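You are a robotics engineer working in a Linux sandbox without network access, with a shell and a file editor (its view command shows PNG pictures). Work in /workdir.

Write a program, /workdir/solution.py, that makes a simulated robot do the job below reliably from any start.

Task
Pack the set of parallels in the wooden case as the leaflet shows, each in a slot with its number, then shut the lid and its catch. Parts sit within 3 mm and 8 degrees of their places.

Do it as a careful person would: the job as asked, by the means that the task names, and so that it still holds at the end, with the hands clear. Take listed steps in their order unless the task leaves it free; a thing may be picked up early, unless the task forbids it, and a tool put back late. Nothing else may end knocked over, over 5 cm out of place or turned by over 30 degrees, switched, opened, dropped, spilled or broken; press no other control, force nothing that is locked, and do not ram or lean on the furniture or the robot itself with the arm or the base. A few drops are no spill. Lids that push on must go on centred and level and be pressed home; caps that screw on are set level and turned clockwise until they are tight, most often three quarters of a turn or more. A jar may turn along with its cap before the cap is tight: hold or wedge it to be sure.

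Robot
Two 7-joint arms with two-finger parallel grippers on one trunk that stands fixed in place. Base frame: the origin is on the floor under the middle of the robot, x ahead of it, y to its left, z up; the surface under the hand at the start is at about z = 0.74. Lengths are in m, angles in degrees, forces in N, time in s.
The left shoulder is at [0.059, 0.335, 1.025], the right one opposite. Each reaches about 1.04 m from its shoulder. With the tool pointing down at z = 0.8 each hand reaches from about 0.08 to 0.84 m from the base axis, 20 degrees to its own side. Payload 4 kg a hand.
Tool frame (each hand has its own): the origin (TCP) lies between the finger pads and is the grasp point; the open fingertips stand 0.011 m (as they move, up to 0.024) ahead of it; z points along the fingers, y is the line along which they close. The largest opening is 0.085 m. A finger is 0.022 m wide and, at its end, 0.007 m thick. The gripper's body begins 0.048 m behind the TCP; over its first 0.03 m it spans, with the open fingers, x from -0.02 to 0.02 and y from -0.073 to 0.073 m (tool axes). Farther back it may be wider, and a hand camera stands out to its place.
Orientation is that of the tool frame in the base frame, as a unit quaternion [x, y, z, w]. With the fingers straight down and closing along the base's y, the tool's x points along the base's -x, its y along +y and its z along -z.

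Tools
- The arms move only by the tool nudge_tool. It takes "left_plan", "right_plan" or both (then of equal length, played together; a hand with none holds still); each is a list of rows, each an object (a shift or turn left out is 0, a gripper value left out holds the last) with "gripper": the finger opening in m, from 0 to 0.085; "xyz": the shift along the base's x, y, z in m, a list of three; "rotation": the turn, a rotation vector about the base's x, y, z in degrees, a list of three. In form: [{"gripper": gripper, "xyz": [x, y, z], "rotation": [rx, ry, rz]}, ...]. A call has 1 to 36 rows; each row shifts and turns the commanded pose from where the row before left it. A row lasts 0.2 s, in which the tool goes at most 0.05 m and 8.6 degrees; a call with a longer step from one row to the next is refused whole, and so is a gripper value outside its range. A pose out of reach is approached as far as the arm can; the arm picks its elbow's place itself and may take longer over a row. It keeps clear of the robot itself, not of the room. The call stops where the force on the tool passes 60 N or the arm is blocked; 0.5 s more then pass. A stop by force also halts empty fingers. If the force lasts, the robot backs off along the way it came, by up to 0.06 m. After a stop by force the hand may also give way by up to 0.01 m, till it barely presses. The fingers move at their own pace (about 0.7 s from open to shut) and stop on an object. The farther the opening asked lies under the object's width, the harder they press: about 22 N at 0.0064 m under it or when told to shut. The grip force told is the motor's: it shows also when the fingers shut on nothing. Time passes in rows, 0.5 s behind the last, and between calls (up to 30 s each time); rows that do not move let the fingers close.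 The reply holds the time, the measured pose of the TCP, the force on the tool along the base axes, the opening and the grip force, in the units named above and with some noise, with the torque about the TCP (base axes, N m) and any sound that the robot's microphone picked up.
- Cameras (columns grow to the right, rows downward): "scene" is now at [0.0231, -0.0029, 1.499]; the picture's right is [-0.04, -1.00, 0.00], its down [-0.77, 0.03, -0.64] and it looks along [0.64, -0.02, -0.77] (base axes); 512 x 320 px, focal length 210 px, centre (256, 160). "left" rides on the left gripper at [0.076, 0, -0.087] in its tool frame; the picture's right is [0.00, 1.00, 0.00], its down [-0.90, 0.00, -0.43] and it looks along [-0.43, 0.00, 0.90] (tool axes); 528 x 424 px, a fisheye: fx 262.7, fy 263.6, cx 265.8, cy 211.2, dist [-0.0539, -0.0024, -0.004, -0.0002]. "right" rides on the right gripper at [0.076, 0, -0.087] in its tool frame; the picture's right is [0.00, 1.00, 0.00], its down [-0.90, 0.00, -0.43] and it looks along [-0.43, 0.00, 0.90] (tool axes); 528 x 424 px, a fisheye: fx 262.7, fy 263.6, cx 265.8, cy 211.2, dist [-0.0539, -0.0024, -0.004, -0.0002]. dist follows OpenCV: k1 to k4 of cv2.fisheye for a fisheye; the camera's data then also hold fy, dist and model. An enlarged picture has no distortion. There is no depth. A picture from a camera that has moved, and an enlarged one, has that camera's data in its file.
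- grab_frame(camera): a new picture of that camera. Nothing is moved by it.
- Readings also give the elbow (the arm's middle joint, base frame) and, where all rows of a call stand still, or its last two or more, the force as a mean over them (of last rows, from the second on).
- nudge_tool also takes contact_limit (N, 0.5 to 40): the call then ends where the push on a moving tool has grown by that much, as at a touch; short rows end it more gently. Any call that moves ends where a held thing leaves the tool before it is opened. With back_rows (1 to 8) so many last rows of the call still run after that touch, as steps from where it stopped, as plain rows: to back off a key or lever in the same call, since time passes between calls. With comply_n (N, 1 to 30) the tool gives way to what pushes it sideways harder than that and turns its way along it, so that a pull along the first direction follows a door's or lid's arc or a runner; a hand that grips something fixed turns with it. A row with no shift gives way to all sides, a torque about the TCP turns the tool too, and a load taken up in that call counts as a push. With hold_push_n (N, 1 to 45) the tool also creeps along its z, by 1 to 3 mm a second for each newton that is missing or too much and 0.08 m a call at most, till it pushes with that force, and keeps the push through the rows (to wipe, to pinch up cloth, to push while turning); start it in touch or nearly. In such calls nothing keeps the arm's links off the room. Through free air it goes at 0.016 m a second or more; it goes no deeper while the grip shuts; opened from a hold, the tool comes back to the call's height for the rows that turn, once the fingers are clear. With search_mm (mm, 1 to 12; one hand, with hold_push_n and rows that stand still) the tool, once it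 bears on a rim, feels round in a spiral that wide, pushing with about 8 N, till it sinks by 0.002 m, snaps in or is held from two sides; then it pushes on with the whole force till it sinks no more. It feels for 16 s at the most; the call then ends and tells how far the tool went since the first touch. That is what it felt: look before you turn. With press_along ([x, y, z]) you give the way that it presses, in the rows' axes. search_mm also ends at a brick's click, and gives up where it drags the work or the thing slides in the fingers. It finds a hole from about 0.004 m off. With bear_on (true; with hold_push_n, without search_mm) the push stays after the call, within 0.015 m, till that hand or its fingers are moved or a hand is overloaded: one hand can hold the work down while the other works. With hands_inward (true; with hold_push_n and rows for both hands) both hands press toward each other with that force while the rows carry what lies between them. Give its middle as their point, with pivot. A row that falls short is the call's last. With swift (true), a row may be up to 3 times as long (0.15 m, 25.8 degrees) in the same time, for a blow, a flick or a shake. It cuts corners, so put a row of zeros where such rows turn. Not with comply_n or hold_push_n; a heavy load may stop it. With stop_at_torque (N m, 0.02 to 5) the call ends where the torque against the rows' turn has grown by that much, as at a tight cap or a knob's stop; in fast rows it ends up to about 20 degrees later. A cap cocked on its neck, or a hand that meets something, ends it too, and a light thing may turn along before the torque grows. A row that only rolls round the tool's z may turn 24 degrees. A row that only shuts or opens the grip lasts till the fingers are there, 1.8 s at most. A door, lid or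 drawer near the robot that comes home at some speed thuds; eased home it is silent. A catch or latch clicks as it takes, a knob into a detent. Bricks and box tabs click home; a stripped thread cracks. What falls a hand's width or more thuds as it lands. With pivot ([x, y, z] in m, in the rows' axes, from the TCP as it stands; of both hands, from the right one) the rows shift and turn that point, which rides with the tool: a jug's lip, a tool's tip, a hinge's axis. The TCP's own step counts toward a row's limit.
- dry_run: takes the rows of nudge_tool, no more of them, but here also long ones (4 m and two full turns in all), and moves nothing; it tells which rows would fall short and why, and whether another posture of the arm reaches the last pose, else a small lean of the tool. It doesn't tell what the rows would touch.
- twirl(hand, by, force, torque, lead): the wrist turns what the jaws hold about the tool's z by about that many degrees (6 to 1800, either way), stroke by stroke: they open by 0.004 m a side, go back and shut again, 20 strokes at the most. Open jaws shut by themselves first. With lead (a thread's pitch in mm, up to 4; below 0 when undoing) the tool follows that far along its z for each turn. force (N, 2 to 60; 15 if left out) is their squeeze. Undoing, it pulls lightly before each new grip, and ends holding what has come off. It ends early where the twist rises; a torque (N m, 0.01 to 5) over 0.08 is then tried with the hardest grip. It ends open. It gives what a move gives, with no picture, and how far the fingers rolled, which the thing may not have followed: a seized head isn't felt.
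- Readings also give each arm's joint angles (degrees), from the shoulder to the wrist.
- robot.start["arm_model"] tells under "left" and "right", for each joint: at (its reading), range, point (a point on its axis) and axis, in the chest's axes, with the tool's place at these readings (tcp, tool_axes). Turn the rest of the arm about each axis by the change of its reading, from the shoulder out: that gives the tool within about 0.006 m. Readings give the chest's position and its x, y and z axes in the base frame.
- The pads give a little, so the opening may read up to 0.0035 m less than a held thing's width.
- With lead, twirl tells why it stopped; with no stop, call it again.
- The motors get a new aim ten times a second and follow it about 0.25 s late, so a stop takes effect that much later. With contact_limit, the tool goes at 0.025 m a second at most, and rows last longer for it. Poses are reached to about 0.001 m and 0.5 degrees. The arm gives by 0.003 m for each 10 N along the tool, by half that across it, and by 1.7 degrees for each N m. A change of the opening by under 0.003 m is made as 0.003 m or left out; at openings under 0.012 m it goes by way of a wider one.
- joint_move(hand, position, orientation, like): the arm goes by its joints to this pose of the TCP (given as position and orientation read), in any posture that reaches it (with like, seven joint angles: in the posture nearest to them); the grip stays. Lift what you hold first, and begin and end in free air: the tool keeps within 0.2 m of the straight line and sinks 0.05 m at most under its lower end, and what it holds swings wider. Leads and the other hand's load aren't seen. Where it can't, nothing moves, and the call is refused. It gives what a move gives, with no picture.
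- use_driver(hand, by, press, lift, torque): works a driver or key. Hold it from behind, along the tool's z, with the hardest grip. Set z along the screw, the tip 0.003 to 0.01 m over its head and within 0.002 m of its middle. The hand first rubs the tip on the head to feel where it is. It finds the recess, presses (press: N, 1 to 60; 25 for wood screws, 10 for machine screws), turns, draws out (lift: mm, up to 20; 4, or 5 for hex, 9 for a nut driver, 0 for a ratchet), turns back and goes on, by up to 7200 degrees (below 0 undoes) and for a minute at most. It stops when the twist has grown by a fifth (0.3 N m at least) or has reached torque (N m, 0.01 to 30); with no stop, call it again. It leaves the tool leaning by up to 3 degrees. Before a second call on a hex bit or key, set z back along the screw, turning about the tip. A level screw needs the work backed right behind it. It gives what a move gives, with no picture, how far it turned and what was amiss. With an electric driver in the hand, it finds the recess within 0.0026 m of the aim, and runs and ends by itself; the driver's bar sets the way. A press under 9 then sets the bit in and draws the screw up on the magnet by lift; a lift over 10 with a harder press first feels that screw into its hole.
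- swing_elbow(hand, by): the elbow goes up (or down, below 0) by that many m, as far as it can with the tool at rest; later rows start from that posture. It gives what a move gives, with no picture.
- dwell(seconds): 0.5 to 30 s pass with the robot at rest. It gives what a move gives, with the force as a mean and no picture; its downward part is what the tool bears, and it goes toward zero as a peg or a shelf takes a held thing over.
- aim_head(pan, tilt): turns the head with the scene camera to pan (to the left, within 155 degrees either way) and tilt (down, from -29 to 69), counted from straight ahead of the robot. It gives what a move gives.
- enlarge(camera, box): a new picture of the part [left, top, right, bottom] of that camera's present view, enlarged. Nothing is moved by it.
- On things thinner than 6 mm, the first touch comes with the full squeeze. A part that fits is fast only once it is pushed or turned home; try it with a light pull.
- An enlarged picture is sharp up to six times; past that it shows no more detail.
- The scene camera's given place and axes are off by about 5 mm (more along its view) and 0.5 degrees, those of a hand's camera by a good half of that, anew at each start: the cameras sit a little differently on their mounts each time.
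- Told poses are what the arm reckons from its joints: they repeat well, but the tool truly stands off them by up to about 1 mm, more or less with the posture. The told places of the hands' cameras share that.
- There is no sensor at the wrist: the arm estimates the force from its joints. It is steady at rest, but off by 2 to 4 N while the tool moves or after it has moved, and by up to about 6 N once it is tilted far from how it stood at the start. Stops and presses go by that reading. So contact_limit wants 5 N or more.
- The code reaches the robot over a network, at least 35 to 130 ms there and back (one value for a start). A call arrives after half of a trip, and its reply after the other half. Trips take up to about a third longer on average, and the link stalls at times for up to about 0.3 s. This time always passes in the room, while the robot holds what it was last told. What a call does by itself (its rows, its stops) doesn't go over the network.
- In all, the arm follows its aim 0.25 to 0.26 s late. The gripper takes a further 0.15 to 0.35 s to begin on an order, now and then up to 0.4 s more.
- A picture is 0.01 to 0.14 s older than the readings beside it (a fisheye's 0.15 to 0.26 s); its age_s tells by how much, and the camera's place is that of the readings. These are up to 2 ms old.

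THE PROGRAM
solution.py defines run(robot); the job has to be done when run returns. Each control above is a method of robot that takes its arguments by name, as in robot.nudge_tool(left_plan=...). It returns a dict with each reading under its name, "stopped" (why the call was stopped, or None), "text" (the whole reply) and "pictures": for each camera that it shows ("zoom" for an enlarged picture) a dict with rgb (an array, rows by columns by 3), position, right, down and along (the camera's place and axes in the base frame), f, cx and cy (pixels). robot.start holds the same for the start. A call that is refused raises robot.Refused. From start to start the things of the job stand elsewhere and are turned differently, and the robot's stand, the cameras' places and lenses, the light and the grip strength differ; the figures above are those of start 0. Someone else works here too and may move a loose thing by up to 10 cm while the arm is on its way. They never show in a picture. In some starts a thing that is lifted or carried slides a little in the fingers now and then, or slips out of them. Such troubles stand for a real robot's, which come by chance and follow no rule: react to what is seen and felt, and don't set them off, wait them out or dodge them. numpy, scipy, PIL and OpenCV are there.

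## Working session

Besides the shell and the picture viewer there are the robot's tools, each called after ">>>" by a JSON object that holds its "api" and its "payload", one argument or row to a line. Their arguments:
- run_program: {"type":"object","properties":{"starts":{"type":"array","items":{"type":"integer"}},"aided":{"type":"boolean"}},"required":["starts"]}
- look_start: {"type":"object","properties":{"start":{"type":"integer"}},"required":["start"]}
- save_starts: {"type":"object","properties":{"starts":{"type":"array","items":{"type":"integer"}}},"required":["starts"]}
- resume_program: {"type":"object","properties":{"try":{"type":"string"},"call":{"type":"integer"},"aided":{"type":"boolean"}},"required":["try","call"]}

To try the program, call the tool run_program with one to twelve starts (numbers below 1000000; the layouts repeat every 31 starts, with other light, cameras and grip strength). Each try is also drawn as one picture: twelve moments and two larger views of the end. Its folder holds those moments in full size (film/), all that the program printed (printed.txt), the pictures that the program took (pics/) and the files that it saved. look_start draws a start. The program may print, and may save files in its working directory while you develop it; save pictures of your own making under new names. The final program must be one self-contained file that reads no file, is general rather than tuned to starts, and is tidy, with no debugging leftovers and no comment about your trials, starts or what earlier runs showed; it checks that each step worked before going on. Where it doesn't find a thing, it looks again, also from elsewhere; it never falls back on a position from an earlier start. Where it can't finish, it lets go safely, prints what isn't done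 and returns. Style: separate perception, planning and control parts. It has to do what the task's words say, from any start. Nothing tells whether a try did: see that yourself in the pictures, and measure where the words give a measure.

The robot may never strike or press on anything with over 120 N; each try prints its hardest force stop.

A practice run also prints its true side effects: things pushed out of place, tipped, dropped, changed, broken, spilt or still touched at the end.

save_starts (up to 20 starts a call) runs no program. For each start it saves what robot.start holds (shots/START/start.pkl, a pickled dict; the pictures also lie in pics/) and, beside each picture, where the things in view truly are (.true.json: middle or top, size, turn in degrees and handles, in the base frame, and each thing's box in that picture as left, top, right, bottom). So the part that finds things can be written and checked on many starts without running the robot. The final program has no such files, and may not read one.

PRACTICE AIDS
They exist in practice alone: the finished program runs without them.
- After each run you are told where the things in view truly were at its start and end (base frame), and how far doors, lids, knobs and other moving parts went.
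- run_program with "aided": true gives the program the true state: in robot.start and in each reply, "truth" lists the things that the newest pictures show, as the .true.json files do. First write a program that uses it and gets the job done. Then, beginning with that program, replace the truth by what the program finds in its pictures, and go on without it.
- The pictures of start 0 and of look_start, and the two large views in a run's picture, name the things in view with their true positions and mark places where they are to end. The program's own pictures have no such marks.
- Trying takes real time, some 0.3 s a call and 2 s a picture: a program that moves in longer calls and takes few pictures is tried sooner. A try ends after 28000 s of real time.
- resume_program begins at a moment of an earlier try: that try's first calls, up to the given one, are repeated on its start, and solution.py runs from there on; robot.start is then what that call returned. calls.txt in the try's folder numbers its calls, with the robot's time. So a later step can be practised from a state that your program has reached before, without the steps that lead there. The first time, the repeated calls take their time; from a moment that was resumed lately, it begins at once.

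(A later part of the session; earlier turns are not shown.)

```bash
cd /workdir; cat src/00_head.py src/10_see.py
```

```text
"""Packs a set of parallels into its wooden case, then shuts the lid and its catch.

The order is the leaflet's: oilstone and oil bottle, then the parallels from the tallest
pair (at the hinge) to the lowest, then the lid, then the catch.

The file has four parts: what is known of the things, perception, planning and control.
Lengths are in metres and angles in radians, but for the rows sent to the robot.
"""
import heapq
import itertools
from dataclasses import dataclass, field, replace

import cv2
import numpy as np
from scipy.optimize import least_squares
from scipy.spatial.transform import Rotation

MM = 0.001
DEG = np.pi / 180
UP = np.array([0.0, 0.0, 1.0])


class Trouble(Exception):
    """A step did not work."""


# ======================================================================================
# The things and the robot
# ======================================================================================
TABLE_Z = 0.74

# The case's frame: origin in the middle of the insert's top, x along the slots, y to the hinge.
CASE_HALF = np.array([137.5, 97.5]) * MM
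CASE_HEIGHT = 28 * MM
INSERT_Z = TABLE_Z + CASE_HEIGHT
RECESS_DEPTH = 8 * MM
SLOT_X, SLOT_PITCH, SLOT_LENGTH, SLOT_WIDTH = 73.9 * MM, 22 * MM, 101.5 * MM, 4.8 * MM
SIZES = (46, 42, 38, 34, 30, 26, 22, 18)                # the slots' numbers, from the hinge on
SLOT_Y = {size: (3.5 - row) * SLOT_PITCH for row, size in enumerate(SIZES)}
POCKET_Y, POCKET_SIZE = -27.9 * MM, (17.7 * MM, 72.2 * MM)
HOLE_Y, HOLE_RADIUS = 52 * MM, 11.8 * MM
ARROW_SIZE = (6.4 * MM, 7.0 * MM)                       # the triangles beside each number
ARROWS = np.array([[side * SLOT_X + end * 21 * MM, y - 9 * MM, 0.0]
                   for side in (-1, 1) for end in (-1, 1) for y in SLOT_Y.values()])
HINGE = np.array([0.0, 99.0, 0.3]) * MM
LID_OPEN, LID_LENGTH, LID_DEPTH, LID_WALL = 100 * DEG, 196.5 * MM, 48 * MM, 7.5 * MM
HASP_PIVOT = np.array([198.7, 18.0]) * MM               # along the lid, and up from its rim
HASP_LENGTH, HASP_WIDTH, HASP_LIP = 38 * MM, 26 * MM, 12 * MM

RACK_SIZE, RACK_FLOOR_Z = np.array([264.0, 70.0, 15.0]) * MM, TABLE_Z + 7 * MM
LEAFLET_HEIGHT, LEAFLET_LEAN = 0.305, 30 * DEG
CAP_HEIGHT, BOTTLE_SHOULDER = 13.5 * MM, 16.5 * MM      # both down from the oil bottle's top

UPPER_ARM, FOREARM, WRIST_TO_TCP = 0.4208, 0.3143, 0.3095
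FINGER_WIDTH, FULL_OPENING = 22 * MM, 85 * MM
CAMERA_PLACE = np.array([0.0763, 0.0, -0.0866])         # in the tool's frame
CAMERA_AXES = np.array([[0.0, -0.9026, -0.4305], [1.0, 0.0, 0.0], [0.0, -0.4305, 0.9026]])


def unit(v):
    return v / np.linalg.norm(v, axis=-1, keepdims=True)


def wrap(angle, period=2 * np.pi):
    return (angle + period / 2) % period - period / 2


def turn(vector):
    """The rotation matrix of a rotation vector, or of several."""
    return Rotation.from_rotvec(vector).as_matrix()


def azimuth(v):
    return np.arctan2(v[..., 1], v[..., 0])


def heading(angle):
    return np.array([np.cos(angle), np.sin(angle), 0.0])


@dataclass
class Frame:
    """A rigid frame: its origin, and its axes as columns."""
    p: np.ndarray
    R: np.ndarray = field(default_factory=lambda: np.eye(3))

    @staticmethod
    def level(x, y, z, yaw=0.0):
        return Frame(np.array([x, y, z], float), turn(yaw * UP))

    @property
    def yaw(self):
        return azimuth(self.R[:, 0])

    def __call__(self, points):
        return self.p + np.asarray(points) @ self.R.T

    def local(self, points):
        return (np.asarray(points) - self.p) @ self.R

    def __matmul__(self, other):
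        return Frame(self(other.p), self.R @ other.R)

    def inverse(self):
        return Frame(-self.p @ self.R, self.R.T)

    def shifted(self, by):
        return Frame(self.p + by, self.R)

    def turned(self, vector, about):
        spin = turn(vector)
        return Frame(about + spin @ (self.p - about), spin @ self.R)


@dataclass
class Box:
    frame: Frame
    half: np.ndarray

    @staticmethod
    def spanning(frame, low, high):
        low, high = np.array(low, float), np.array(high, float)
        return Box(frame @ Frame((low + high) / 2), (high - low) / 2)

    def grown(self, by):
        return Box(self.frame, self.half + by)

    def distance(self, points):
        d = np.abs(self.frame.local(points)) - self.half
        return np.linalg.norm(np.maximum(d, 0), axis=-1) + np.minimum(d.max(axis=-1), 0)

    def points(self, step=np.inf):
        """Its corners, or points all through it."""
        ticks = [np.linspace(-h, h, int(2 * h / step) + 2) for h in self.half]
        return self.frame(np.array(list(itertools.product(*ticks))))


@dataclass(frozen=True)
class Kind:
    """A kind of part. Its frame has the origin in the middle of its top, and x along it."""
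    name: str
    size: tuple             # length, width and height
    top: tuple              # length and width of the top face
    colour: tuple           # weights of red, green and blue under which that face stands out
    seats: tuple            # x, y and turn of its places in the case
    is_round: bool = False

    @property
    def height(self):
        return self.size[2]

    def box(self, frame):
        return Box(frame @ Frame(-self.height / 2 * UP), np.array(self.size) / 2)

    def seat(self, k):
        x, y, yaw = self.seats[k]
        return Frame.level(x, y, self.height - RECESS_DEPTH, yaw)


STONE = Kind('oilstone', (70 * MM, 16 * MM, 20 * MM), (70 * MM, 16 * MM), (1, 0, -0.5),
             ((0, POCKET_Y, np.pi / 2),))
BOTTLE = Kind('oil bottle', (22 * MM, 22 * MM, 42 * MM), (12.4 * MM, 12.4 * MM), (1, -0.7, -0.3),
              ((0, HOLE_Y, 0),), is_round=True)
PARALLELS = {size: Kind(f'{size} mm parallel', (100 * MM, 4 * MM, size * MM), (100 * MM, 4 * MM),
                        (0.4, 0.3, 0.3), ((-SLOT_X, y, 0), (SLOT_X, y, 0)))
             for size, y in SLOT_Y.items()}


@dataclass(eq=False)
class Part:
    kind: Kind
    frame: Frame
    seat: int = None        # which of its kind's seats it is packed in

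    def box(self):
        return self.kind.box(self.frame)


def case_box(case):
    return Box.spanning(case, np.r_[-CASE_HALF, -CASE_HEIGHT], np.r_[CASE_HALF, 0])


def lid_frame(case, angle):
    """The lid opened by `angle`: origin on the hinge, axes like the case's when it is shut."""
    return case @ Frame(HINGE, turn([-angle, 0.0, 0.0]))


def tip_reach(opening):
    """How far the fingertips stand ahead of the TCP; they swing back as the fingers open."""
    link, out = 57.2 * MM, opening / 2 - 5 * MM
    return 24 * MM - 0.93 * (link - np.sqrt(link ** 2 - out ** 2))


# ======================================================================================
# Perception
# ======================================================================================
class View:
    """One picture with its camera, which sits off its told place by the frame `mount`."""

    def __init__(self, picture, mount=None, tint=None):
        self.picture, self.rgb = picture, picture['rgb']
        axes = np.array([picture['right'], picture['down'], picture['along']]).T
        self.told = Frame(np.array(picture['position']), Rotation.from_matrix(axes).as_matrix())
        self.camera = self.told if mount is None else self.told @ mount
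        self.focal = np.array([picture['f'], picture.get('fy', picture['f'])])
        self.centre = np.array([picture['cx'], picture['cy']]) - 0.5
        self.lens = picture['dist'] if picture.get('model') == 'fisheye' else None
        self.tint = tint

    def pixels(self, seen):
        """The pixels of points given in the camera's frame."""
        if self.lens is None:
            return self.centre + self.focal * seen[..., :2] / np.maximum(seen[..., 2:], 1e-4)
        off = np.linalg.norm(seen[..., :2], axis=-1, keepdims=True) + 1e-9
        angle = np.minimum(np.arctan2(off, seen[..., 2:]), 1.4)
        bent = angle * np.polyval(np.r_[self.lens[::-1], 1.0], angle ** 2)
        return self.centre + self.focal * bent * seen[..., :2] / off

    def project(self, points):
        return self.pixels(self.camera.local(points))

    def shows(self, points, border=2):
        pixels = self.project(points)
        size = np.array(self.rgb.shape[1::-1])
        return np.all((pixels > border) & (pixels < size - 1 - border), axis=-1)

    def colours(self, points):
        """The picture's colours at a two-dimensional array of points; black outside it."""
        pixels = self.project(points).astype(np.float32)
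        return cv2.remap(self.rgb.astype(np.float32), pixels, None, cv2.INTER_LINEAR)


class Patch:
    """A rectangle in a frame's xy plane, as a grid on which pictures are laid flat."""

    def __init__(self, frame, half, step):
        self.frame, self.step = frame, step
        self.count = np.round(np.array(half) / step).astype(int)
        x, y = np.meshgrid(*[np.arange(-n, n + 1) * step for n in self.count])
        self.xy = np.stack([x, y], axis=-1)
        self.points = frame(np.stack([x, y, 0 * x], axis=-1))

    def point(self, column, row):
        return self.frame(np.r_[(np.array([column, row]) - self.count) * self.step, 0.0])


def brightness(rgb):
    return np.log(rgb.mean(axis=-1) + 12.0).astype(np.float32)


def eased(misses):
    """Misses for a least-squares fit, the large ones counting less."""
    return misses * np.sqrt(2 / (1 + np.sqrt(1 + misses ** 2)))


def peak(scores):
    """The height of a score map's peak, and its column and row to a fraction of a cell."""
    row, column = np.unravel_index(np.argmax(scores), scores.shape)
    place = []
    for line, k in ((scores[row], column), (scores[:, column], row)):
        inner = 0 < k < len(line) - 1
        bend = 2 * line[k] - line[k - 1] - line[k + 1] if inner else 0.0
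        place.append(k + (0.5 * (line[k + 1] - line[k - 1]) / bend if bend > 0 else 0.0))
    return scores[row, column], place


# ---- the case ------------------------------------------------------------------------
def insert_pattern(step):
    """The insert from above: light, with its recesses dark and its lettering grey."""
    fine = Patch(Frame(np.zeros(3)), (CASE_HALF - [12 * MM, 6 * MM]) // step * step, step / 4)
    x, y = np.abs(fine.xy[..., 0]), fine.xy[..., 1]
    shade = np.ones(x.shape, np.float32)
    for slot_y in SLOT_Y.values():
        shade[(np.abs(x - SLOT_X) < 24 * MM) & (np.abs(y - slot_y + 8.3 * MM) < 2.8 * MM)] = 0.8
        shade[(np.abs(x - SLOT_X) < SLOT_LENGTH / 2) & (np.abs(y - slot_y) < SLOT_WIDTH / 2)] = 0
    shade[(x < POCKET_SIZE[0] / 2) & (np.abs(y - POCKET_Y) < POCKET_SIZE[1] / 2)] = 0
    shade[np.hypot(x, y - HOLE_Y) < HOLE_RADIUS] = 0
    return cv2.GaussianBlur(shade, (0, 0), 2.5)[::4, ::4]


def match_insert(view, around, half, yaws, step):
    """The best place of the insert's pattern near a frame, and how well it fits (up to 1)."""
    pattern = insert_pattern(step)
    patch = Patch(around, (half, half), step)
    flat = brightness(view.colours(patch.points))
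    flat = np.clip(flat - cv2.GaussianBlur(flat, (0, 0), 20 * MM / step), -0.6, 0.3)
    middle, best = tuple(patch.count.astype(float)), (-1.0, None)
    for yaw in yaws:
        turned = cv2.warpAffine(flat, cv2.getRotationMatrix2D(middle, yaw / DEG, 1), flat.shape)
        noise = np.random.default_rng(0).normal(0, 0.01, flat.shape).astype(np.float32)
        score, place = peak(cv2.matchTemplate(turned + noise, pattern, cv2.TM_CCOEFF_NORMED))
        if score > best[0]:
            shift = (np.array(place) + np.array(pattern.shape[::-1]) // 2 - patch.count) * step
            best = score, around @ Frame.level(0, 0, 0, yaw) @ Frame(np.r_[shift, 0.0])
    return best


def find_case(view):
    """The open case anywhere on the bench, or None."""
    bench = Frame.level(0.65, 0.0, INSERT_Z)
    _, rough = match_insert(view, bench, 0.45, np.arange(0, 180, 3) * DEG, 3 * MM)
    yaws = [side + k * DEG for side in (0, np.pi) for k in range(-3, 4)]
    score, case = match_insert(view, rough, 0.19, yaws, 1.5 * MM)
    return case if score > 0.45 else None


def find_arrows(view, case, search):
    """Which of the insert's printed triangles show near their places, and at which pixels."""
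    step, (width, height) = 0.2 * MM, ARROW_SIZE
    fine = Patch(Frame(np.zeros(3)), (4.6 * MM, 4.8 * MM), step / 4)
    rise = fine.xy[..., 1] / height + 1 / 3 + 0.1
    outside = (rise < 0) | (np.abs(fine.xy[..., 0]) > width / 2 * (1 - rise))
    pattern = cv2.GaussianBlur(outside.astype(np.float32), (0, 0), 6)[::4, ::4]
    lift = np.array([0.0, 0.1 * height, 0.0])
    found, pixels = [], []
    for k in np.flatnonzero(view.shows(case(ARROWS), border=12)):
        patch = Patch(case @ Frame(ARROWS[k] + lift), fine.count * fine.step + search, step)
        scores = cv2.matchTemplate(view.colours(patch.points).mean(axis=-1), pattern,
                                   cv2.TM_CCOEFF_NORMED)
        score, place = peak(scores)
        if score > 0.85 and 0 < min(place) and max(place) < len(scores) - 1:
            middle = patch.point(*(place + np.array(pattern.shape[::-1]) // 2))
            found.append(k)
            pixels.append(view.project(middle - case.R @ lift))
    return np.array(found, int), np.array(pixels).reshape(-1, 2)


def refine_case(view, case, search=4 * MM, least=3):
    """The case's frame to a tenth of a millimetre from an enlarged picture, or None."""
    found, pixels = find_arrows(view, case, search)
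    if len(found) < least:
        return None
    scale = np.linalg.norm(case.p - view.camera.p) / view.focal[0]

    def moved(x):
        return case @ Frame.level(*x[:3], x[3])

    def misses(x):
        seen = (view.project(moved(x)(ARROWS[found])) - pixels) * scale / (0.1 * MM)
        return np.r_[eased(seen.ravel()), (case.p[2] + x[2] - INSERT_Z) / (0.5 * MM)]

    fit = least_squares(misses, np.zeros(4), x_scale=MM)
    good = np.linalg.norm(fit.fun[:-1].reshape(-1, 2), axis=1) < 3
    return moved(fit.x) if good.sum() >= max(least, 0.7 * len(found)) else None


def fit_mount(views, cases):
    """How a hand's camera sits off its told place, from views of the case at several turns."""
    arrows = [find_arrows(view, case, 1.5 * MM) for view, case in zip(views, cases)]
    doubt = np.concatenate([[3 * MM] * 3, [0.3 * DEG] * 3, [0.1] * 3,
                            np.tile([0.5 * MM] * 3 + [0.08 * DEG] * 3, len(views))])

    def frames(x):
        x = x * doubt
        case = cases[0] @ Frame.level(x[6], x[7], INSERT_Z - cases[0].p[2], x[8])
        strays = [Frame(stray[:3], turn(stray[3:])) for stray in x[9:].reshape(-1, 6)]
        return Frame(x[:3], turn(x[3:6])), case, strays

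    def misses(x):
        mount, case, strays = frames(x)
        seen = [view.pixels((view.told @ stray @ mount).local(case(ARROWS[found]))) - pixels
                for view, stray, (found, pixels) in zip(views, strays, arrows)]
        return np.r_[np.concatenate(seen).ravel() / 0.3, x]

    return frames(least_squares(misses, np.zeros(len(doubt))).x)[:2]
```

```bash
cd /workdir; cat src/12_see_parts.py
```

```text
# ---- the bench and the loose parts ----------------------------------------------------
def hues(rgb):
    """How red and how blue colours are against their green."""
    rgb = np.log(np.asarray(rgb, np.float32) + 12)
    return rgb[..., [0, 2]] - rgb[..., 1:2]


def bench_tint(view):
    """The hue of the green bench top in this camera; all other hues are told from it."""
    hue = hues(view.rgb).reshape(-1, 2)
    return np.median(hue[(hue[:, 0] < -0.15) & (hue[:, 1] < 0)], axis=0)


def spread(mask, cells):
    return cv2.dilate(mask.astype(np.uint8), np.ones((2 * cells + 1,) * 2, np.uint8)) > 0


def blobs(mask, least):
    count, labels, stats, _ = cv2.connectedComponentsWithStats(mask.astype(np.uint8))
    return [labels == k for k in range(1, count) if stats[k, cv2.CC_STAT_AREA] >= least]


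class BenchMap:
    """A picture laid flat on the bench, without the parts of it that the case takes up."""
    STEP = 1.5 * MM

    def __init__(self, view, case):
        self.view = view
        self.patch = Patch(Frame.level(0.67, 0.0, TABLE_Z), (0.42, 0.66), self.STEP)
        lid = Box.spanning(lid_frame(case, LID_OPEN), [-CASE_HALF[0], -LID_LENGTH - HASP_LENGTH, 0],
                           [CASE_HALF[0], 0, LID_DEPTH])
        hidden = np.zeros(view.rgb.shape[:2], np.uint8)
        for box in (case_box(case), lid):
            outline = view.project(box.grown(4 * MM).points(0.03)).astype(np.int32)
            cv2.fillConvexPoly(hidden, cv2.convexHull(outline), 1)
        pixels = view.project(self.patch.points).astype(np.float32)
        rgb = view.colours(self.patch.points)
        self.seen = (cv2.remap(hidden, pixels, None, cv2.INTER_NEAREST) == 0) & (rgb.max(axis=-1) > 45)
        self.red, self.blue = np.moveaxis(cv2.blur(hues(rgb), (2, 2)) - view.tint, -1, 0)
        self.green = self.seen & (np.hypot(self.red, self.blue) < 0.13)
        self.light = brightness(rgb) - np.median(brightness(rgb)[self.green])

    def on_green(self, blob):
        """The share of green in what shows around a blob."""
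        around = spread(blob, 10) & ~spread(blob, 4) & self.seen & (self.blue < 0.4)
        return self.green[around].mean() if around.any() else 0.0

    def raised(self, points, height):
        """Where the sight lines to points of the bench pass at a height above it."""
        eye = self.view.camera.p
        return points + (eye - points) * height / (eye[2] - TABLE_Z)

    def rectangle(self, blob, height):
        """A blob as a level rectangle at that height: its frame, length and width."""
        points = self.raised(self.patch.points[blob], height)
        middle, sides, angle = cv2.minAreaRect(points[:, :2].astype(np.float32))
        yaw = wrap((angle + (90 if sides[0] < sides[1] else 0)) * DEG, np.pi)
        return Frame.level(*middle, TABLE_Z + height, yaw), max(sides), min(sides)

    def slant(self, frame):
        sight = frame.p - self.view.camera.p
        return np.linalg.norm(sight[:2]) / -sight[2]

    def racks(self):
        """The blue racks, each with a mark for how well it shows."""
        blue = ~spread(~spread(self.seen & (self.blue > 0.45), 8), 8)
        for blob in blobs(blue, 4000):
            frame, length, width = self.rectangle(blob, RACK_SIZE[2])
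            miss = abs(length - RACK_SIZE[0]) + abs(width - RACK_SIZE[1])
            if miss < 0.06 and self.on_green(blob) > 0.4:
                yield 1 - 10 * miss - 0.3 * self.slant(frame), frame

    def stones(self):
        orange = self.seen & (self.red > 0.7) & (self.blue < -0.1) & (self.blue > -0.65)
        for blob in blobs(orange, 250):
            frame, length, width = self.rectangle(blob, STONE.height / 2)
            if 0.055 < length < 0.1 and width < 0.055 and self.on_green(blob) > 0.5:
                yield (1 - 10 * abs(length - STONE.size[0]) - 0.5 * self.slant(frame),
                       frame.shifted(STONE.height / 2 * UP))

    def bottles(self):
        cap = self.seen & (self.red > 0.8) & (self.red + 2 * self.blue > 0.62)
        for blob in blobs(cap, 18):
            frame, length, _ = self.rectangle(blob, BOTTLE.height - 5 * MM)
            near = spread(blob, 10) & ~blob
            amber = np.sum(near & (self.red > 0.55) & (self.blue < -0.45))
            if length < 0.03 and amber > 8 and self.on_green(blob) > 0.35:
                yield 1 - 0.5 * self.slant(frame), Frame(frame.p + 5 * MM * UP)

    def top(self):
        """Points of the bench that show green."""
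        return self.patch.points[~spread(~self.green, 4)][:, :2]

    def leaflet(self, bench):
        """The two ends of the foot of the leaflet, where it stands on the bench, or None."""
        paper = self.seen & (self.light > 0.25) & (np.hypot(self.red - 0.35, self.blue - 0.08) < 0.2)
        paper &= bench.distance(self.patch.points) < 0
        paper = ~spread(~spread(spread(~spread(~paper, 3), 3), 6), 6)
        sheets = blobs(paper, 2500)
        if not sheets:
            return None
        points = self.patch.points[max(sheets, key=np.sum)]
        foot = points[points[:, 0] < points[:, 0].min() + 0.03]
        return foot.min(axis=0), foot.max(axis=0)


def outline(view, kind, frame):
    """Points on the edges by which a part shows, each with the outward way, in four sets.

    That is the top face of a block, and the rims that bound the bottle against its ground.
    """
    if kind.is_round:
        outward = np.array([heading(a * DEG) for a in range(0, 360, 10)] * 3)
        rings = np.repeat([[kind.top[0] / 2, 0], [kind.size[0] / 2, BOTTLE_SHOULDER],
                           [kind.size[0] / 2, kind.height]], len(outward) // 3, axis=0)
        points = outward * rings[:, :1] - UP * rings[:, 1:]
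        hull = cv2.convexHull(view.project(frame(points)).astype(np.float32), returnPoints=False)
        hull = np.sort(hull.ravel())
        return points[hull], outward[hull], (rings[hull, 1] > 0).astype(int)
    outward = np.repeat([heading(a * DEG) for a in range(0, 360, 90)], 7, axis=0)
    stations = np.tile(np.linspace(-0.6, 0.6, 7), 4)[:, None] * np.cross(UP, outward)
    return (outward + stations) * [kind.top[0] / 2 - 0.15 * MM, kind.top[1] / 2, 0], outward, np.repeat(np.arange(4), 7)


def fit_part(view, kind, frame, freedom, search):
    """The frame near the given one that lays a part's outline on the picture's edges.

    `freedom` says how far it is likely off: three shifts and three turns in its own axes.
    Also returned is the share of the outline that was found, on the worst of its sides.
    """
    rgb = cv2.GaussianBlur(view.rgb.astype(np.float32), (0, 0), 1.0)
    points, outward, sides = outline(view, kind, frame)
    rounding = outward * (1 if kind.is_round else [0, 1, 0]) * 0.15 * MM
    x = np.zeros(7)

    def placed(x):
        return frame @ Frame(x[:3] * freedom[:3], turn(x[3:6] * freedom[3:]))

    def drawn(x, step=0.0):
        return view.project(placed(x)(points + x[6] * rounding + step))

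    for span in (search, search / 2, 0.7 * MM):
        pixels = drawn(x)
        normals = unit(drawn(x, MM * np.cross(UP, outward)) - pixels) @ [[0, -1], [1, 0]]
        stride = np.sum((drawn(x, MM * outward) - pixels) * normals, axis=1)
        normals *= np.sign(stride)[:, None]
        far = int(span / MM * np.abs(stride).max()) + 3
        lines = pixels[:, None] + np.arange(-far, far + 1)[:, None] * normals[:, None]
        colours = cv2.remap(rgb, lines.astype(np.float32), None, cv2.INTER_LINEAR,
                            borderMode=cv2.BORDER_REPLICATE)
        drops = -np.gradient(colours @ kind.colour, axis=1) / np.percentile(colours.max(axis=-1), 80)
        strength, place = zip(*[peak(drop[None]) for drop in drops])
        offsets = np.array(place)[:, 0] - far
        good = (np.array(strength) > 0.015) & (np.abs(offsets) < far - 0.5)
        edges = pixels + offsets[:, None] * normals

        def misses(x):
            return np.sum((drawn(x) - edges) * normals, axis=1) * good

        x = least_squares(lambda x: np.r_[eased(misses(x) / 0.7), x], x, method='lm').x
    good &= np.abs(misses(x)) < max(1.5, 0.3 * np.abs(stride).max())
    log(fit=(edges, good, x))
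    return placed(x), min(good[sides == side].mean() for side in set(sides))


def match_top(view, kind, around, half, yaws):
    """Where a part's top face fits a picture near a frame: score maps, one for each turn."""
    step = 0.5 * MM
    fine = Patch(Frame(np.zeros(3)), np.array(kind.top) / 2 + 4 * MM, step)
    share = np.abs(fine.xy) / (np.array(kind.top) / 2)
    inside = np.linalg.norm(share, axis=-1) < 1 if kind.is_round else share.max(axis=-1) < 1
    pattern = cv2.GaussianBlur(inside.astype(np.float32), (0, 0), 1.0)
    for yaw in yaws:
        patch = Patch(around @ Frame.level(0, 0, 0, yaw), fine.count * step + half, step)
        flat = view.colours(patch.points) @ np.float32(kind.colour)
        yield Patch(patch.frame, half, step), cv2.matchTemplate(flat, pattern, cv2.TM_CCOEFF_NORMED)


STANDING = np.array([5 * MM, 5 * MM, 0.5 * MM, 0.2 * DEG, 0.2 * DEG, 5 * DEG])


def locate(view, kind, guess, half, turns=(0.0,)):
    """The frame of a part that stands near a guess, or None."""
    found = [(*peak(scores), patch)
             for patch, scores in match_top(view, kind, guess, np.array([half, half]), turns)]
    score, place, patch = max(found, key=lambda f: f[0])
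    frame, share = fit_part(view, kind, Frame(patch.point(*place), patch.frame.R), STANDING, 2 * MM)
    return frame if score > 0.45 and share > 0.4 else None


def find_parallels(view, rack):
    """The parallels that stand across a rack, each known by the height of its top."""
    kind = PARALLELS[34]
    around = Frame.level(*rack.p[:2], RACK_FLOOR_Z + kind.height, rack.yaw + np.pi / 2)
    half = np.array([12 * MM, RACK_SIZE[0] / 2 + 10 * MM])
    patch, scores = next(match_top(view, kind, around, half, [0.0]))
    freedom = STANDING * [1, 1, 60, 1, 1, 1]
    parts = []
    while scores.max() > 0.45:
        _, (column, row) = peak(scores)
        scores[max(int(row) - 20, 0):int(row) + 21] = 0
        frame, share = fit_part(view, kind, Frame(patch.point(column, row), around.R), freedom, 7 * MM)
        height = (frame.p[2] - RACK_FLOOR_Z) / MM
        size = min(SIZES, key=lambda size: abs(size - height))
        if share > 0.4 and abs(size - height) < 1.8:
            top = Frame.level(*frame.p[:2], RACK_FLOOR_Z + size * MM, frame.yaw)
            parts.append(Part(PARALLELS[size], top))
    return parts
```

```bash
cd /workdir; cat src/20_plan.py src/22_plan_moves.py
```

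```text
# ======================================================================================
# Planning
# ======================================================================================
# A pose is [x, y, z, yaw, lean x, lean y]: the TCP, the way the camera stands out from an
# upright tool, and the way and angle by which the fingers then swing out of the vertical.
FINGERS_DOWN = np.diag([1.0, -1.0, -1.0])
CLEARANCE = 20 * MM


def pose_axes(poses):
    poses = np.atleast_2d(poses)
    zero = np.zeros(len(poses))
    lean = turn(np.c_[poses[:, 5], -poses[:, 4], zero])
    return lean @ turn(np.c_[zero, zero, poses[:, 3]]) @ FINGERS_DOWN


def pose_frame(pose):
    return Frame(np.array(pose[:3]), pose_axes(pose)[0])


def frame_pose(frame, near_yaw):
    along = frame.R[:, 2]
    lean = along[:2] / np.sinc(np.arccos(np.clip(-along[2], -1, 1)) / np.pi)
    yaw = azimuth(turn([-lean[1], lean[0], 0.0]) @ frame.R[:, 0])
    return np.r_[frame.p, near_yaw + wrap(yaw - near_yaw), lean]


def pose_distance(a, b):
    d = np.asarray(b) - a
    return (np.linalg.norm(d[..., :3], axis=-1) + 0.06 * np.abs(d[..., 3])
            + 0.15 * np.linalg.norm(d[..., 4:], axis=-1))


def between(a, b, step=0.012):
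    return np.linspace(a, b, int(pose_distance(a, b) / step) + 2)


def lid_boxes(case, angle):
    """The hollow lid and the hasp that stands out from its front."""
    lid, x, y, z = lid_frame(case, angle), CASE_HALF[0], -LID_LENGTH, LID_DEPTH
    spans = [([-x, y, z - LID_WALL], [x, 0, z]), ([-x, y, 0], [x, y + LID_WALL, z]),
             ([-x, -LID_WALL, 0], [x, 0, z]), ([-x, y, 0], [LID_WALL - x, 0, z]),
             ([x - LID_WALL, y, 0], [x, 0, z]),
             ([-HASP_WIDTH / 2, y - HASP_LENGTH - 3 * MM, 8 * MM], [HASP_WIDTH / 2, y, 30 * MM])]
    return [Box.spanning(lid, low, high) for low, high in spans]


def hand_balls(opening):
    """The gripper, its camera and the wrist as balls [x, y, z, radius] in the tool's frame."""
    g, tip = opening / 2 / MM, tip_reach(opening) / MM
    balls = []
    for s in (-1, 1):
        for x in (-7.5, 0, 7.5):
            balls += [[x, s * (g + 3.5), tip - z, 3.5] for z in (3.5, 12, 22, 33)]
        balls += [[0, s * (g + 6), tip - z, 8] for z in (13, 23, 33)]
        knuckle = np.array([50 + 0.25 * g, -71 - 0.3 * g])
        for t in np.linspace(0, 1, 6):
            y, z = (1 - t) * np.array([g + 10, tip - 48]) + t * knuckle
            balls += [[x, s * y, z, 12] for x in (-6, 6)]
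        balls += [[x, s * (8 + 0.4 * g), -45, 10] for x in (-10, 10)]
        balls += [[50, s * y, -160, 22] for y in (10, 30)]
    balls += [[0, 0, -z, 41] for z in (90, 115, 135)]
    balls += [[0, 0, -z, 48] for z in (170, 200, 230, 260, 290, 315)]
    balls += [[84, 0, -100, 21], [60, 0, -118, 14]]
    return np.array(balls) * MM


class Reach:
    """Where one arm can put its tool, with the elbow held up, and what it would touch there."""

    def __init__(self, shoulder):
        self.shoulder = np.array(shoulder)

    def outward(self, point):
        return azimuth(np.asarray(point)[..., :3] - self.shoulder)

    def pose(self, frame):
        return frame_pose(frame, self.outward(frame.p))

    def joints(self, poses, axes):
        wrist = poses[:, :3] - WRIST_TO_TCP * axes[:, :, 2]
        span = np.linalg.norm(wrist - self.shoulder, axis=1, keepdims=True)
        along = (wrist - self.shoulder) / span
        foot = np.minimum((UPPER_ARM ** 2 - FOREARM ** 2 + span ** 2) / (2 * span), UPPER_ARM)
        rise = np.sqrt(UPPER_ARM ** 2 - foot ** 2)
        return self.shoulder + foot * along + rise * unit(UP - along * along[:, 2:]), wrist

    def slack(self, poses):
        """The least room to a joint's end; 1 is ample, and below 0 is too near."""
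        poses = np.atleast_2d(poses)
        axes = pose_axes(poses)
        elbow, wrist = self.joints(poses, axes)
        x, y, z = np.einsum('ni,nij->jn', unit(wrist - elbow), axes)
        bend, roll = np.arccos(np.clip(z, -1, 1)), np.arctan2(y, x)
        span = np.linalg.norm(wrist - self.shoulder, axis=1)
        wound = np.abs(poses[:, 3] - self.outward(wrist))
        return np.min([(0.724 - span) / 0.03, (span - 0.28) / 0.03, (112 * DEG - bend) / (10 * DEG),
                       (bend - 15 * DEG) / (10 * DEG), (160 * DEG - np.abs(roll)) / (20 * DEG),
                       (170 * DEG - wound) / (20 * DEG)], axis=0)

    def clearance(self, poses, balls, boxes):
        """The least distance of the hand's balls, and of the arm, from the boxes (to 40 mm)."""
        poses = np.atleast_2d(poses)
        axes = pose_axes(poses)
        elbow, wrist = self.joints(poses, axes)
        share = np.linspace(0, 1, 7)[:, None]
        hand = poses[:, None, :3] + balls[:, :3] @ axes.transpose(0, 2, 1)
        arm = np.concatenate([elbow[:, None] + share * (end - elbow)[:, None]
                              for end in (wrist, self.shoulder)], axis=1)
        least = np.full(len(poses), 40 * MM)
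        for points, radii in ((hand, balls[:, 3]), (arm, np.full(arm.shape[1], 55 * MM))):
            middles = points.mean(axis=0)
            sizes = np.linalg.norm(points - middles, axis=-1).max(axis=0) + radii
            for box in boxes:
                near = box.distance(middles) < sizes + 40 * MM
                if near.any():
                    gaps = box.distance(points[:, near]) - radii[near]
                    least = np.minimum(least, gaps.min(axis=1))
        return least

    def leaned(self, pose):
        """The pose with the least lean away from the shoulder that the arm reaches."""
        out = heading(self.outward(pose))[:2]
        poses = np.array([np.r_[pose[:4], lean * DEG * out] for lean in range(0, 50, 5)])
        slack = self.slack(poses)
        return poses[np.argmax(np.minimum(slack, 0.4))]


def find_route(reach, start, goal, balls, boxes):
    """Poses that lead from start to goal clear of the boxes, by a lazily checked roadmap."""
    ends = np.array([start, goal])
    room = np.minimum(reach.clearance(ends, balls, boxes) - 1.5 * MM, CLEARANCE)
    slack = np.minimum(reach.slack(ends) - 0.15, 0.0)
    nodes, free, random = [start, goal], {}, np.random.default_rng(1)

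    def is_free(i, j):
        if (i, j) not in free:
            poses = between(nodes[i], nodes[j])
            near = pose_distance(ends[:, None], poses[None])
            needed = np.minimum((room[:, None] + 0.12 * near).min(axis=0), CLEARANCE)
            least = min([slack[k] for k in (i, j) if k < 2], default=0.0)
            free[i, j] = (reach.slack(poses).min() >= least
                          and np.all(reach.clearance(poses, balls, boxes) >= needed))
        return free[i, j]

    def shortest():
        poses = np.array(nodes)
        to_goal = pose_distance(poses, goal)
        queue, done = [(to_goal[0], 0.0, (0,))], set()
        while queue:
            _, cost, path = heapq.heappop(queue)
            if path[-1] in done or (len(path) > 1 and not is_free(*path[-2:])):
                continue
            if path[-1] == 1:
                return [nodes[k] for k in path[1:]]
            done.add(path[-1])
            costs = cost + pose_distance(poses, nodes[path[-1]]) + 0.03
            for k in set(range(len(nodes))) - done:
                heapq.heappush(queue, (costs[k] + to_goal[k], costs[k], path + (k,)))
        return None

    if is_free(0, 1):
        return [goal]
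    extra = [end + np.r_[0, 0, up, 0, 0, 0] for end in ends for up in (0.03, 0.07, 0.14, 0.25)]
    for spread in (0.08, 0.14, 0.2):
        for _ in range(70):
            pose = start + random.random() * (goal - start)
            pose[:2] += random.normal(0, spread, 2)
            pose[2] = random.uniform(TABLE_Z + 0.12, TABLE_Z + 0.38)
            pose[3] += random.normal(0, 3 * spread)
            extra.append(reach.leaned(pose))
        extra = np.array(extra)
        usable = (reach.slack(extra) > 0) & (reach.clearance(extra, balls, boxes) > CLEARANCE)
        nodes.extend(extra[usable])
        route, extra = shortest(), []
        if route:
            return route
    raise Trouble('no clear way for the arm')


def in_sight(eye, points, boxes):
    """Whether no box lies between the eye and the points."""
    share = np.linspace(0, 0.97, 60)[:, None, None]
    line = eye + share * (np.atleast_2d(points) - eye)
    return all(box.distance(line).min() > 2 * MM for box in boxes)


def vantages(reach, now, points, height, balls, boxes, screens, yaws=None):
    """Poses from which the hand's camera looks down on the points, the handiest first."""
    points = np.atleast_2d(points)
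    middle = points.mean(axis=0)
    out = reach.outward(middle)
    yaws = out + np.arange(-150, 151, 30) * DEG if yaws is None else yaws
    shifts = [np.zeros(3)] + [0.25 * height * heading(a * DEG) for a in range(0, 360, 60)]
    poses, costs = [], []
    for yaw, lean, shift, more in itertools.product(yaws, range(0, 41, 10), shifts, (1, 1.3, 1.7)):
        eye = middle + shift + more * height * UP
        poses.append(np.r_[eye, out + wrap(yaw - out), lean * DEG * heading(out)[:2]])
        costs.append(0.003 * lean + 1.5 * np.linalg.norm(shift) + 0.4 * (more - 1))
    poses = np.array(poses)
    eyes, axes = poses[:, :3].copy(), pose_axes(poses)
    poses[:, :3] -= axes @ CAMERA_PLACE
    rays = unit((points[None] - eyes[:, None]) @ (axes @ CAMERA_AXES))
    unhidden = (rays[..., 2] > np.cos(52 * DEG)) & (np.abs(rays[..., 1] + 0.24) < 0.42)
    costs = np.array(costs) + 0.3 * pose_distance(now, poses) + 0.5 * (1 - unhidden.mean(axis=1))
    usable = np.flatnonzero((reach.slack(poses) > 0.2) & (unhidden.mean(axis=1) > 0.6))
    for k in usable[np.argsort(costs[usable])]:
        if (reach.clearance(poses[k], balls, boxes)[0] > CLEARANCE
                and in_sight(eyes[k], points, screens)):
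            yield poses[k]


# ---- what stands on the bench ---------------------------------------------------------
@dataclass
class Bench:
    top: Box
    fixtures: list
    case: Frame
    parts: list = field(default_factory=list)
    lid: float = LID_OPEN

    def place_case(self, case):
        self.case = case
        for part in self.parts:
            if part.seat is not None:
                part.frame = case @ part.kind.seat(part.seat)

    def with_case_at(self, case):
        bench = replace(self, parts=[replace(part) for part in self.parts])
        bench.place_case(case)
        return bench

    def loose(self, *kinds):
        return [part for part in self.parts if part.seat is None and (not kinds or part.kind in kinds)]

    def free_seats(self, kind):
        return sorted(set(range(len(kind.seats))) - {p.seat for p in self.parts if p.kind is kind})

    def lid_boxes(self):
        return [box.grown(3 * MM) for box in lid_boxes(self.case, self.lid)]

    def boxes(self, without=None, lid=True):
        """Everything that a hand must keep clear of."""
        (x, y, _), edge = self.top.frame.p, self.top.half[1] + 40 * MM
        floor = Frame.level(x, y, TABLE_Z)
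        around = [Box.spanning(floor, [-self.top.half[0], -1, -0.2], [1, 1, 0]),
                  Box.spanning(floor, [-self.top.half[0], edge, 0], [1, 1, 0.08]),
                  Box.spanning(floor, [-self.top.half[0], -1, 0], [1, -edge, 0.08])]
        return (around + self.fixtures + [case_box(self.case)] + (self.lid_boxes() if lid else [])
                + [part.box() for part in self.parts if part is not without])


def rack_box(rack):
    return Box(rack.shifted(-RACK_SIZE[2] / 2 * UP), RACK_SIZE / 2)


def leaflet_box(low, high):
    """The leaflet, which leans back from its foot, with the stand behind it."""
    foot = Frame(np.array([low[0], low[1], TABLE_Z]), turn([0.0, LEAFLET_LEAN, 0.0]))
    return Box.spanning(foot, [-6 * MM, -15 * MM, 0], [0.17, high[1] - low[1] + 0.15, LEAFLET_HEIGHT])


# ---- taking and placing ---------------------------------------------------------------
HOVER, DOOR = 18 * MM, 55 * MM      # how far over its seat a part is looked at, and comes in


@dataclass
class Grip:
    tool: Frame                     # in the part's frame
    width: float
    cost: float

    @property
    def wide(self):
        return min(self.width + 13 * MM, FULL_OPENING)

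    @property
    def loose(self):
        return self.width + 6 * MM


@dataclass
class Move:
    reach: Reach
    part: Part
    grip: Grip
    start: Frame                    # the part's frame, turned the way in which it is gripped
    goal: Frame
    seat: int
    cost: float


def grips(kind):
    """Ways to pinch a part from above, the tool leaning in the plane of its pads."""
    sides = [(0.0, kind.top[1])] + ([(np.pi / 2, kind.top[0])] if kind is STONE else [])
    for (yaw, width), lean in itertools.product(sides, np.arange(-20, 41, 10) * DEG):
        axes = turn(yaw * UP) @ turn([0.0, -lean, 0.0]) @ FINGERS_DOWN
        corner = FINGER_WIDTH / 2 * abs(np.sin(lean))
        depth = min(12 * MM + corner, CAP_HEIGHT - 2 * MM if kind.is_round
                    else kind.height - RECESS_DEPTH - 1.5 * MM)
        tcp = (corner - depth) * UP - tip_reach(width) * axes[:, 2]
        yield Grip(Frame(tcp, axes), width, (lean / (30 * DEG)) ** 2 * (1 if lean > 0 else 3) + yaw / 4)


def like_frames(kind, frame):
    """The frames in which a part looks just as it does in this one."""
    return [frame @ Frame.level(0, 0, 0, a * DEG) for a in range(0, 360, 30 if kind.is_round else 180)]


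def rate(reach, tools, shifts, balls, boxes):
    """A cost for each tool frame; infinite where the arm can't make all the shifts from it."""
    poses = np.array([reach.pose(tool) for tool in tools])
    paths = poses[:, None] + np.c_[shifts, np.zeros((len(shifts), 3))]
    slack = reach.slack(paths.reshape(-1, 6)).reshape(len(tools), -1).min(axis=1)
    costs, usable = np.full(len(tools), np.inf), np.flatnonzero(slack > -0.1)
    if len(usable):
        room = np.min([reach.clearance(poses, balls, boxes) for poses in paths[usable].swapaxes(0, 1)], 0)
        cost = 0.5 * np.exp(-slack[usable] / 0.4) + np.exp(-np.maximum(room, 0) / (4 * MM))
        wound = np.abs(poses[usable, 3] - reach.outward(poses[usable]))
        costs[usable] = np.where(room > 0, cost + 0.04 * wound, np.inf)
    return costs


def best_turns(reach, kind, frame, some_grips, opening, shifts, boxes):
    """For each grip the cheapest of a frame's likes, as (cost, frame)."""
    frames, best = like_frames(kind, frame), []
    for _, group in itertools.groupby(some_grips, key=lambda grip: grip.width):
        group = list(group)
        tools = [like @ grip.tool for grip in group for like in frames]
        costs = rate(reach, tools, shifts, hand_balls(opening(group[0])), boxes).reshape(len(group), -1)
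        best += [(row.min(), frames[row.argmin()]) for row in costs]
    return best


def takings(reach, bench, part, some_grips):
    shifts = np.outer([0, 15 * MM, 30 * MM], UP)
    return best_turns(reach, part.kind, part.frame, some_grips, lambda grip: grip.wide, shifts,
                      bench.boxes(without=part))


def door_shift(case, goal):
    """From a seat to where the hand is free to rise, out from under the open lid."""
    return case.R @ np.array([0.0, min(0.0, 48 * MM - case.local(goal.p)[1]), DOOR])


def placings(reach, bench, part, goal, some_grips):
    door = door_shift(bench.case, goal) if case_box(bench.case).distance(goal.p) < 0.04 else DOOR * UP
    shifts = np.array([0 * UP, HOVER * UP, (HOVER * UP + door) / 2, door])
    return best_turns(reach, part.kind, goal, some_grips, lambda grip: grip.loose, shifts,
                      bench.boxes(without=part))


def moves_between(reach, bench, parts, goals):
    """The best move of one arm for each of some like parts to each goal: {seat: frame}."""
    all_grips = list(grips(parts[0].kind))
    ends = {seat: placings(reach, bench, parts[0], goal, all_grips) for seat, goal in goals.items()}
    for part in parts:
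        starts = takings(reach, bench, part, all_grips)
        far = abs(part.frame.p[1] - reach.shoulder[1])
        for seat, end in ends.items():
            move = min((Move(reach, part, grip, start, goal, seat, grip.cost + take + place + far)
                        for grip, (take, start), (place, goal) in zip(all_grips, starts, end)),
                       key=lambda move: move.cost)
            if np.isfinite(move.cost):
                yield move


def plan_moves(reaches, bench, kind):
    """The cheapest moves that bring the loose parts of a kind into its free seats."""
    parts = bench.loose(kind)
    goals = {seat: bench.case @ kind.seat(seat) for seat in bench.free_seats(kind)}
    if not parts:
        return []
    moves = [move for reach in reaches for move in moves_between(reach, bench, parts, goals)]
    for count in range(min(len(parts), len(goals)), 0, -1):
        sets = [some for some in itertools.combinations(moves, count)
                if len({move.part for move in some}) == len({move.seat for move in some}) == count]
        if sets:
            return list(min(sets, key=lambda some: sum(move.cost for move in some)))
    return []


def plan_relay(reaches, bench, part):
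    """A move to a free place on the bench, for a part that can't go straight into the case."""
    boxes = bench.boxes(without=part)[1:]
    spots = [np.array([x, y, TABLE_Z + part.kind.height])
             for x in np.arange(0.42, 0.7, 0.04) for y in np.arange(-0.4, 0.41, 0.04)]
    spots = [p for p in spots if bench.top.distance(p) < -55 * MM
             and min(box.distance(p) for box in boxes) > 65 * MM]
    spots.sort(key=lambda p: np.linalg.norm(p - part.frame.p) + 2 * abs(p[0] - 0.5))
    for spot, yaw in itertools.product(spots[:8], (0, np.pi / 2)):
        goal = Frame.level(*spot, yaw)
        later = replace(bench, parts=[Part(p.kind, goal) if p is part else p for p in bench.parts])
        moves = [move for reach in reaches for move in moves_between(reach, bench, [part], {None: goal})]
        if moves and plan_moves(reaches, later, part.kind):
            return min(moves, key=lambda move: move.cost)
    return None
```

```bash
cd /workdir; cat src/30_arm.py src/40_survey.py
```

```text
# ======================================================================================
# Control
# ======================================================================================
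class Arm:
    """One arm with its gripper and camera."""

    def __init__(self, robot, hand):
        self.robot, self.hand, self.reading = robot, hand, robot.start
        model = robot.start['arm_model'][hand]
        chest = Frame(np.array(robot.start['chest position']), np.array(robot.start['chest axes']).T)
        self.reach = Reach(chest(model['point'][1]))
        self.side = np.sign(self.reach.shoulder[1])
        self.roll_sign = np.sign(np.dot(model['axis'][6], model['tool_axes'][2]))
        self.wide = View(robot.start['pictures'][hand])
        self.mount, self.tint = Frame(np.zeros(3)), bench_tint(self.wide)
        self.load = None                # a box in the tool's frame
        self.opening = float(self.read('grip_width'))
        self.aim = self.measured_pose()

    def read(self, name):
        return np.array(self.reading[f'{self.hand}_{name}'])

    @property
    def tool(self):
        return Frame(self.read('position'), Rotation.from_quat(self.read('orientation')).as_matrix())

    def measured_pose(self):
        roll = self.roll_sign * self.read('joint angles')[6] * DEG
        return frame_pose(self.tool, self.reach.outward(self.tool.p) - roll)

    def balls(self):
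        points = np.zeros((0, 3)) if self.load is None else self.load.points(15 * MM)
        return np.vstack([hand_balls(self.opening), np.c_[points, np.zeros(len(points))]])

    def play(self, poses, opening=None, **options):
        """Runs one row for each pose; tells whether it got to the end without a stop."""
        for first in range(0, len(poses), 36):
            part = np.vstack([self.aim, poses[first:first + 36]])
            axes = Rotation.from_matrix(pose_axes(part))
            turns = (axes[1:] * axes[:-1].inv()).as_rotvec(degrees=True)
            rows = [{'xyz': shift.tolist(), 'rotation': spin.tolist()}
                    for shift, spin in zip(np.diff(part[:, :3], axis=0), turns)]
            if opening is not None and first == 0:
                self.opening = rows[0]['gripper'] = float(opening)
            self.reading = self.robot.nudge_tool(**{f'{self.hand}_plan': rows}, **options)
            self.aim = part[-1]
            log(reply=self.reading, arm=self)
            if self.reading['stopped'] or 'out of reach' in self.reading['text']:
                self.aim = frame_pose(self.tool, self.measured_pose()[3])
                return False
        return True

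    def rows_through(self, poses, speed):
        """Row poses along straight lines through the poses, eased at every corner."""
        rows, start = [], self.aim
        for goal in poses:
            d = goal - start
            count = max(np.linalg.norm(d[:3]) / (0.2 * speed),
                        (abs(d[3]) + np.linalg.norm(d[4:])) / (8 * DEG))
            count = int(np.ceil(count)) + 1
            pace = np.minimum(np.minimum(np.arange(count), np.arange(count)[::-1]) + 1, 2.0)
            rows.extend(start + np.cumsum(pace)[:, None] / pace.sum() * d)
            start = goal
        return rows

    def follow(self, poses, speed=0.2, opening=None, rest=0, **options):
        rows = self.rows_through(poses, speed)
        return self.play(np.array(rows + rows[-1:] * rest), opening, **options)

    def steer(self, frames, speed=0.05, **options):
        """Takes the tool through nearby frames, making up for how far it lags behind its aim."""
        lag = self.aim - frame_pose(self.tool, self.aim[3])
        return self.follow([frame_pose(f, self.aim[3]) + lag for f in frames], speed, **options)

    def shift(self, by, speed=0.08, **options):
        return self.follow([self.aim + np.r_[by, 0, 0, 0]], speed, **options)

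    def travel(self, goal, boxes, opening=None, rest=0):
        """Goes to a pose through free air."""
        self.raise_elbow()
        balls = self.balls() if opening is None else np.vstack([self.balls(), hand_balls(opening)])
        route = find_route(self.reach, self.aim, goal, balls, boxes)
        if not self.follow(route, 0.2, opening, rest):
            raise Trouble(f'the {self.hand} arm was stopped on its way: {self.reading["stopped"]}')
        self.raise_elbow()

    def raise_elbow(self):
        poses = self.aim[None]
        sag = self.reach.joints(poses, pose_axes(poses))[0][0, 2] - self.read('elbow')[2]
        if sag > 0.03:
            self.reading = self.robot.swing_elbow(hand=self.hand, by=float(sag))

    def grip(self, opening):
        """Sets the fingers' opening, and tells where they came to rest."""
        self.play(np.array([self.aim] * 2), opening)
        self.opening = max(opening, float(self.read('grip_width')))
        return float(self.read('grip_width'))

    def view(self, picture):
        return View(picture, self.mount, self.tint)

    def placed(self, picture):
        """The picture with its camera's place reckoned from this arm's own tool."""
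        axes = np.array([picture['right'], picture['down'], picture['along']]).T @ CAMERA_AXES.T
        log(picture=picture, arm=self)
        return {**picture, 'position': self.tool.p + axes @ CAMERA_PLACE}

    def look(self):
        return self.view(self.placed(self.robot.grab_frame(camera=self.hand)['pictures'][self.hand]))

    def zoom(self, points):
        """An enlarged picture of the points."""
        camera = self.tool @ Frame(CAMERA_PLACE, CAMERA_AXES) @ self.mount
        pixels = self.wide.pixels(camera.local(points))
        size = np.array(self.wide.rgb.shape[1::-1])
        low, high = np.clip(pixels.min(axis=0), 0, size), np.clip(pixels.max(axis=0), 0, size)
        half = np.clip((high - low).max() / 2 + 4, 30, size.min() / 2 - 1)
        middle = np.clip((low + high) / 2, half, size - half)
        box = [int(v) for v in np.r_[middle - half, middle + half]]
        return self.view(self.placed(self.robot.enlarge(camera=self.hand, box=box)['pictures']['zoom']))


class Scout:
    """Moves the hands' cameras about to find out where things are."""

    def __init__(self, robot):
        self.arms = [Arm(robot, 'left'), Arm(robot, 'right')]
        self.reaches = [arm.reach for arm in self.arms]
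        self.bench, self.racks, self.busy = None, [], None

    # ---- sharing the room ----
    def overlook(self, arm, x, y, lean=20 * DEG, height=0.45):
        """The pose that puts a hand's camera high over a place of the bench."""
        eye = np.array([x, y, TABLE_Z + height])
        pose = np.r_[eye, 0.0, lean * heading(arm.reach.outward(eye))[:2]]
        pose[:3] -= pose_axes(pose)[0] @ CAMERA_PLACE
        return pose

    def rest_pose(self, arm):
        return np.array([0.42, 0.48 * arm.side, TABLE_Z + 0.33, 0.0, 0.0, 0.0])

    def use(self, arm):
        """Takes the other arm out of the way."""
        for other in self.arms:
            if other is not arm and pose_distance(other.aim, self.rest_pose(other)) > 0.02:
                other.travel(self.rest_pose(other), self.bench.boxes())
        return arm

    def arm_of(self, reach):
        return self.use(self.arms[self.reaches.index(reach)])

    def nearest_arms(self, point):
        return sorted(self.arms, key=lambda arm: abs(point[1] - arm.reach.shoulder[1]))

    def close_views(self, arm, points, height, yaws=None):
        """Enlarged pictures of the points, each from another side than the last."""
        boxes, tried = self.bench.boxes(), []
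        for pose in vantages(arm.reach, arm.aim, points, height, arm.balls(), boxes,
                             self.bench.lid_boxes(), yaws):
            if all(pose_distance(pose, other) > 0.07 for other in tried):
                tried.append(pose)
                self.use(arm).travel(pose, boxes, rest=2)
                yield arm.zoom(points)
            if len(tried) == 3:
                return

    # ---- the first look round ----
    def survey(self):
        views = [(arm, arm.wide.picture) for arm in self.arms]
        for arm in self.arms:
            high = np.r_[arm.aim[:2], TABLE_Z + 0.36, arm.aim[3:]]
            arm.follow([high, self.overlook(arm, 0.65, 0.33 * arm.side)], rest=1)
            views.append((arm, arm.look().picture))
        left = self.arms[0]
        for x, y in ((0.68, 0.03), (0.76, 0.1), (0.6, 0.0)):
            left.follow([self.overlook(left, x, y)], rest=1)
            views.append((left, left.look().picture))
            case = find_case(left.view(views[-1][1]))
            if case is not None:
                break
        else:
            raise Trouble('the case was not found')
        maps = [BenchMap(arm.view(picture), case) for arm, picture in views]
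        self.lay_out(maps, case)
        for arm in self.arms:
            self.calibrate(arm)
        for rack in self.racks:
            self.read_rack(rack)

    def lay_out(self, maps, case):
        """Sets up the bench from wide pictures."""
        green = np.vstack([m.top() for m in maps[2:]])
        low, high = np.percentile(green, [0.2, 99.8], axis=0)
        top = Box.spanning(Frame(np.zeros(3)), np.r_[low, 0], np.r_[high, 2])
        feet = [foot for foot in (m.leaflet(top) for m in maps[2:]) if foot is not None]
        for _, rack in sorted((found for m in maps for found in m.racks()), key=lambda f: -f[0]):
            if all(np.linalg.norm(rack.p - other.p) > 0.1 for other in self.racks):
                self.racks.append(rack)
        fixtures = [rack_box(rack) for rack in self.racks]
        if feet:
            fixtures.append(leaflet_box(*max(feet, key=lambda f: f[1][1] - f[0][1])))
        self.bench = Bench(top, fixtures, case)
        for kind, find in ((STONE, BenchMap.stones), (BOTTLE, BenchMap.bottles)):
            found = [found for m in maps for found in find(m)]
            if found:
                self.bench.parts.append(Part(kind, max(found, key=lambda f: f[0])[1]))
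        log('LAY', low, high, [r.p for r in self.racks], feet, [(p.kind.name, p.frame.p) for p in self.bench.parts])

    def calibrate(self, arm):
        """Finds how a hand's camera sits on its mount, by the case as seen from two sides."""
        out, views, cases = arm.reach.outward(self.bench.case.p), [], []
        for side in (1, -1):
            points = self.bench.case(1.15 * ARROWS[[0, 7, 24, 31]])
            for view in self.close_views(arm, points, 0.2, out + side * np.arange(70, 111, 20) * DEG):
                _, case = match_insert(view, self.bench.case, 0.15, np.arange(-2, 2.1, 1) * DEG, MM)
                case = refine_case(view, case, least=10)
                if case is not None:
                    views.append(view)
                    cases.append(case)
                    break
            else:
                raise Trouble('the case could not be seen closely')
        arm.mount, case = fit_mount(views, cases)
        self.bench.place_case(case)
        log('CAL', arm.hand, arm.mount.p / MM, Rotation.from_matrix(arm.mount.R).as_rotvec(degrees=True), case.p, case.yaw / DEG)

    def read_rack(self, rack):
        """Notes the parallels that stand in a rack."""
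        arm, best = self.nearest_arms(rack.p)[0], []
        points = Box(rack.shifted(20 * MM * UP), np.array([0.13, 0.055, 0.0])).points()
        for view in self.close_views(arm, points, 0.24):
            best = max(best, find_parallels(view, rack), key=len)
            if len(best) == len(SIZES):
                break
        self.bench.parts += best
        log('RACK', [(p.kind.name[:2], p.frame.p.round(4).tolist()) for p in best])
```

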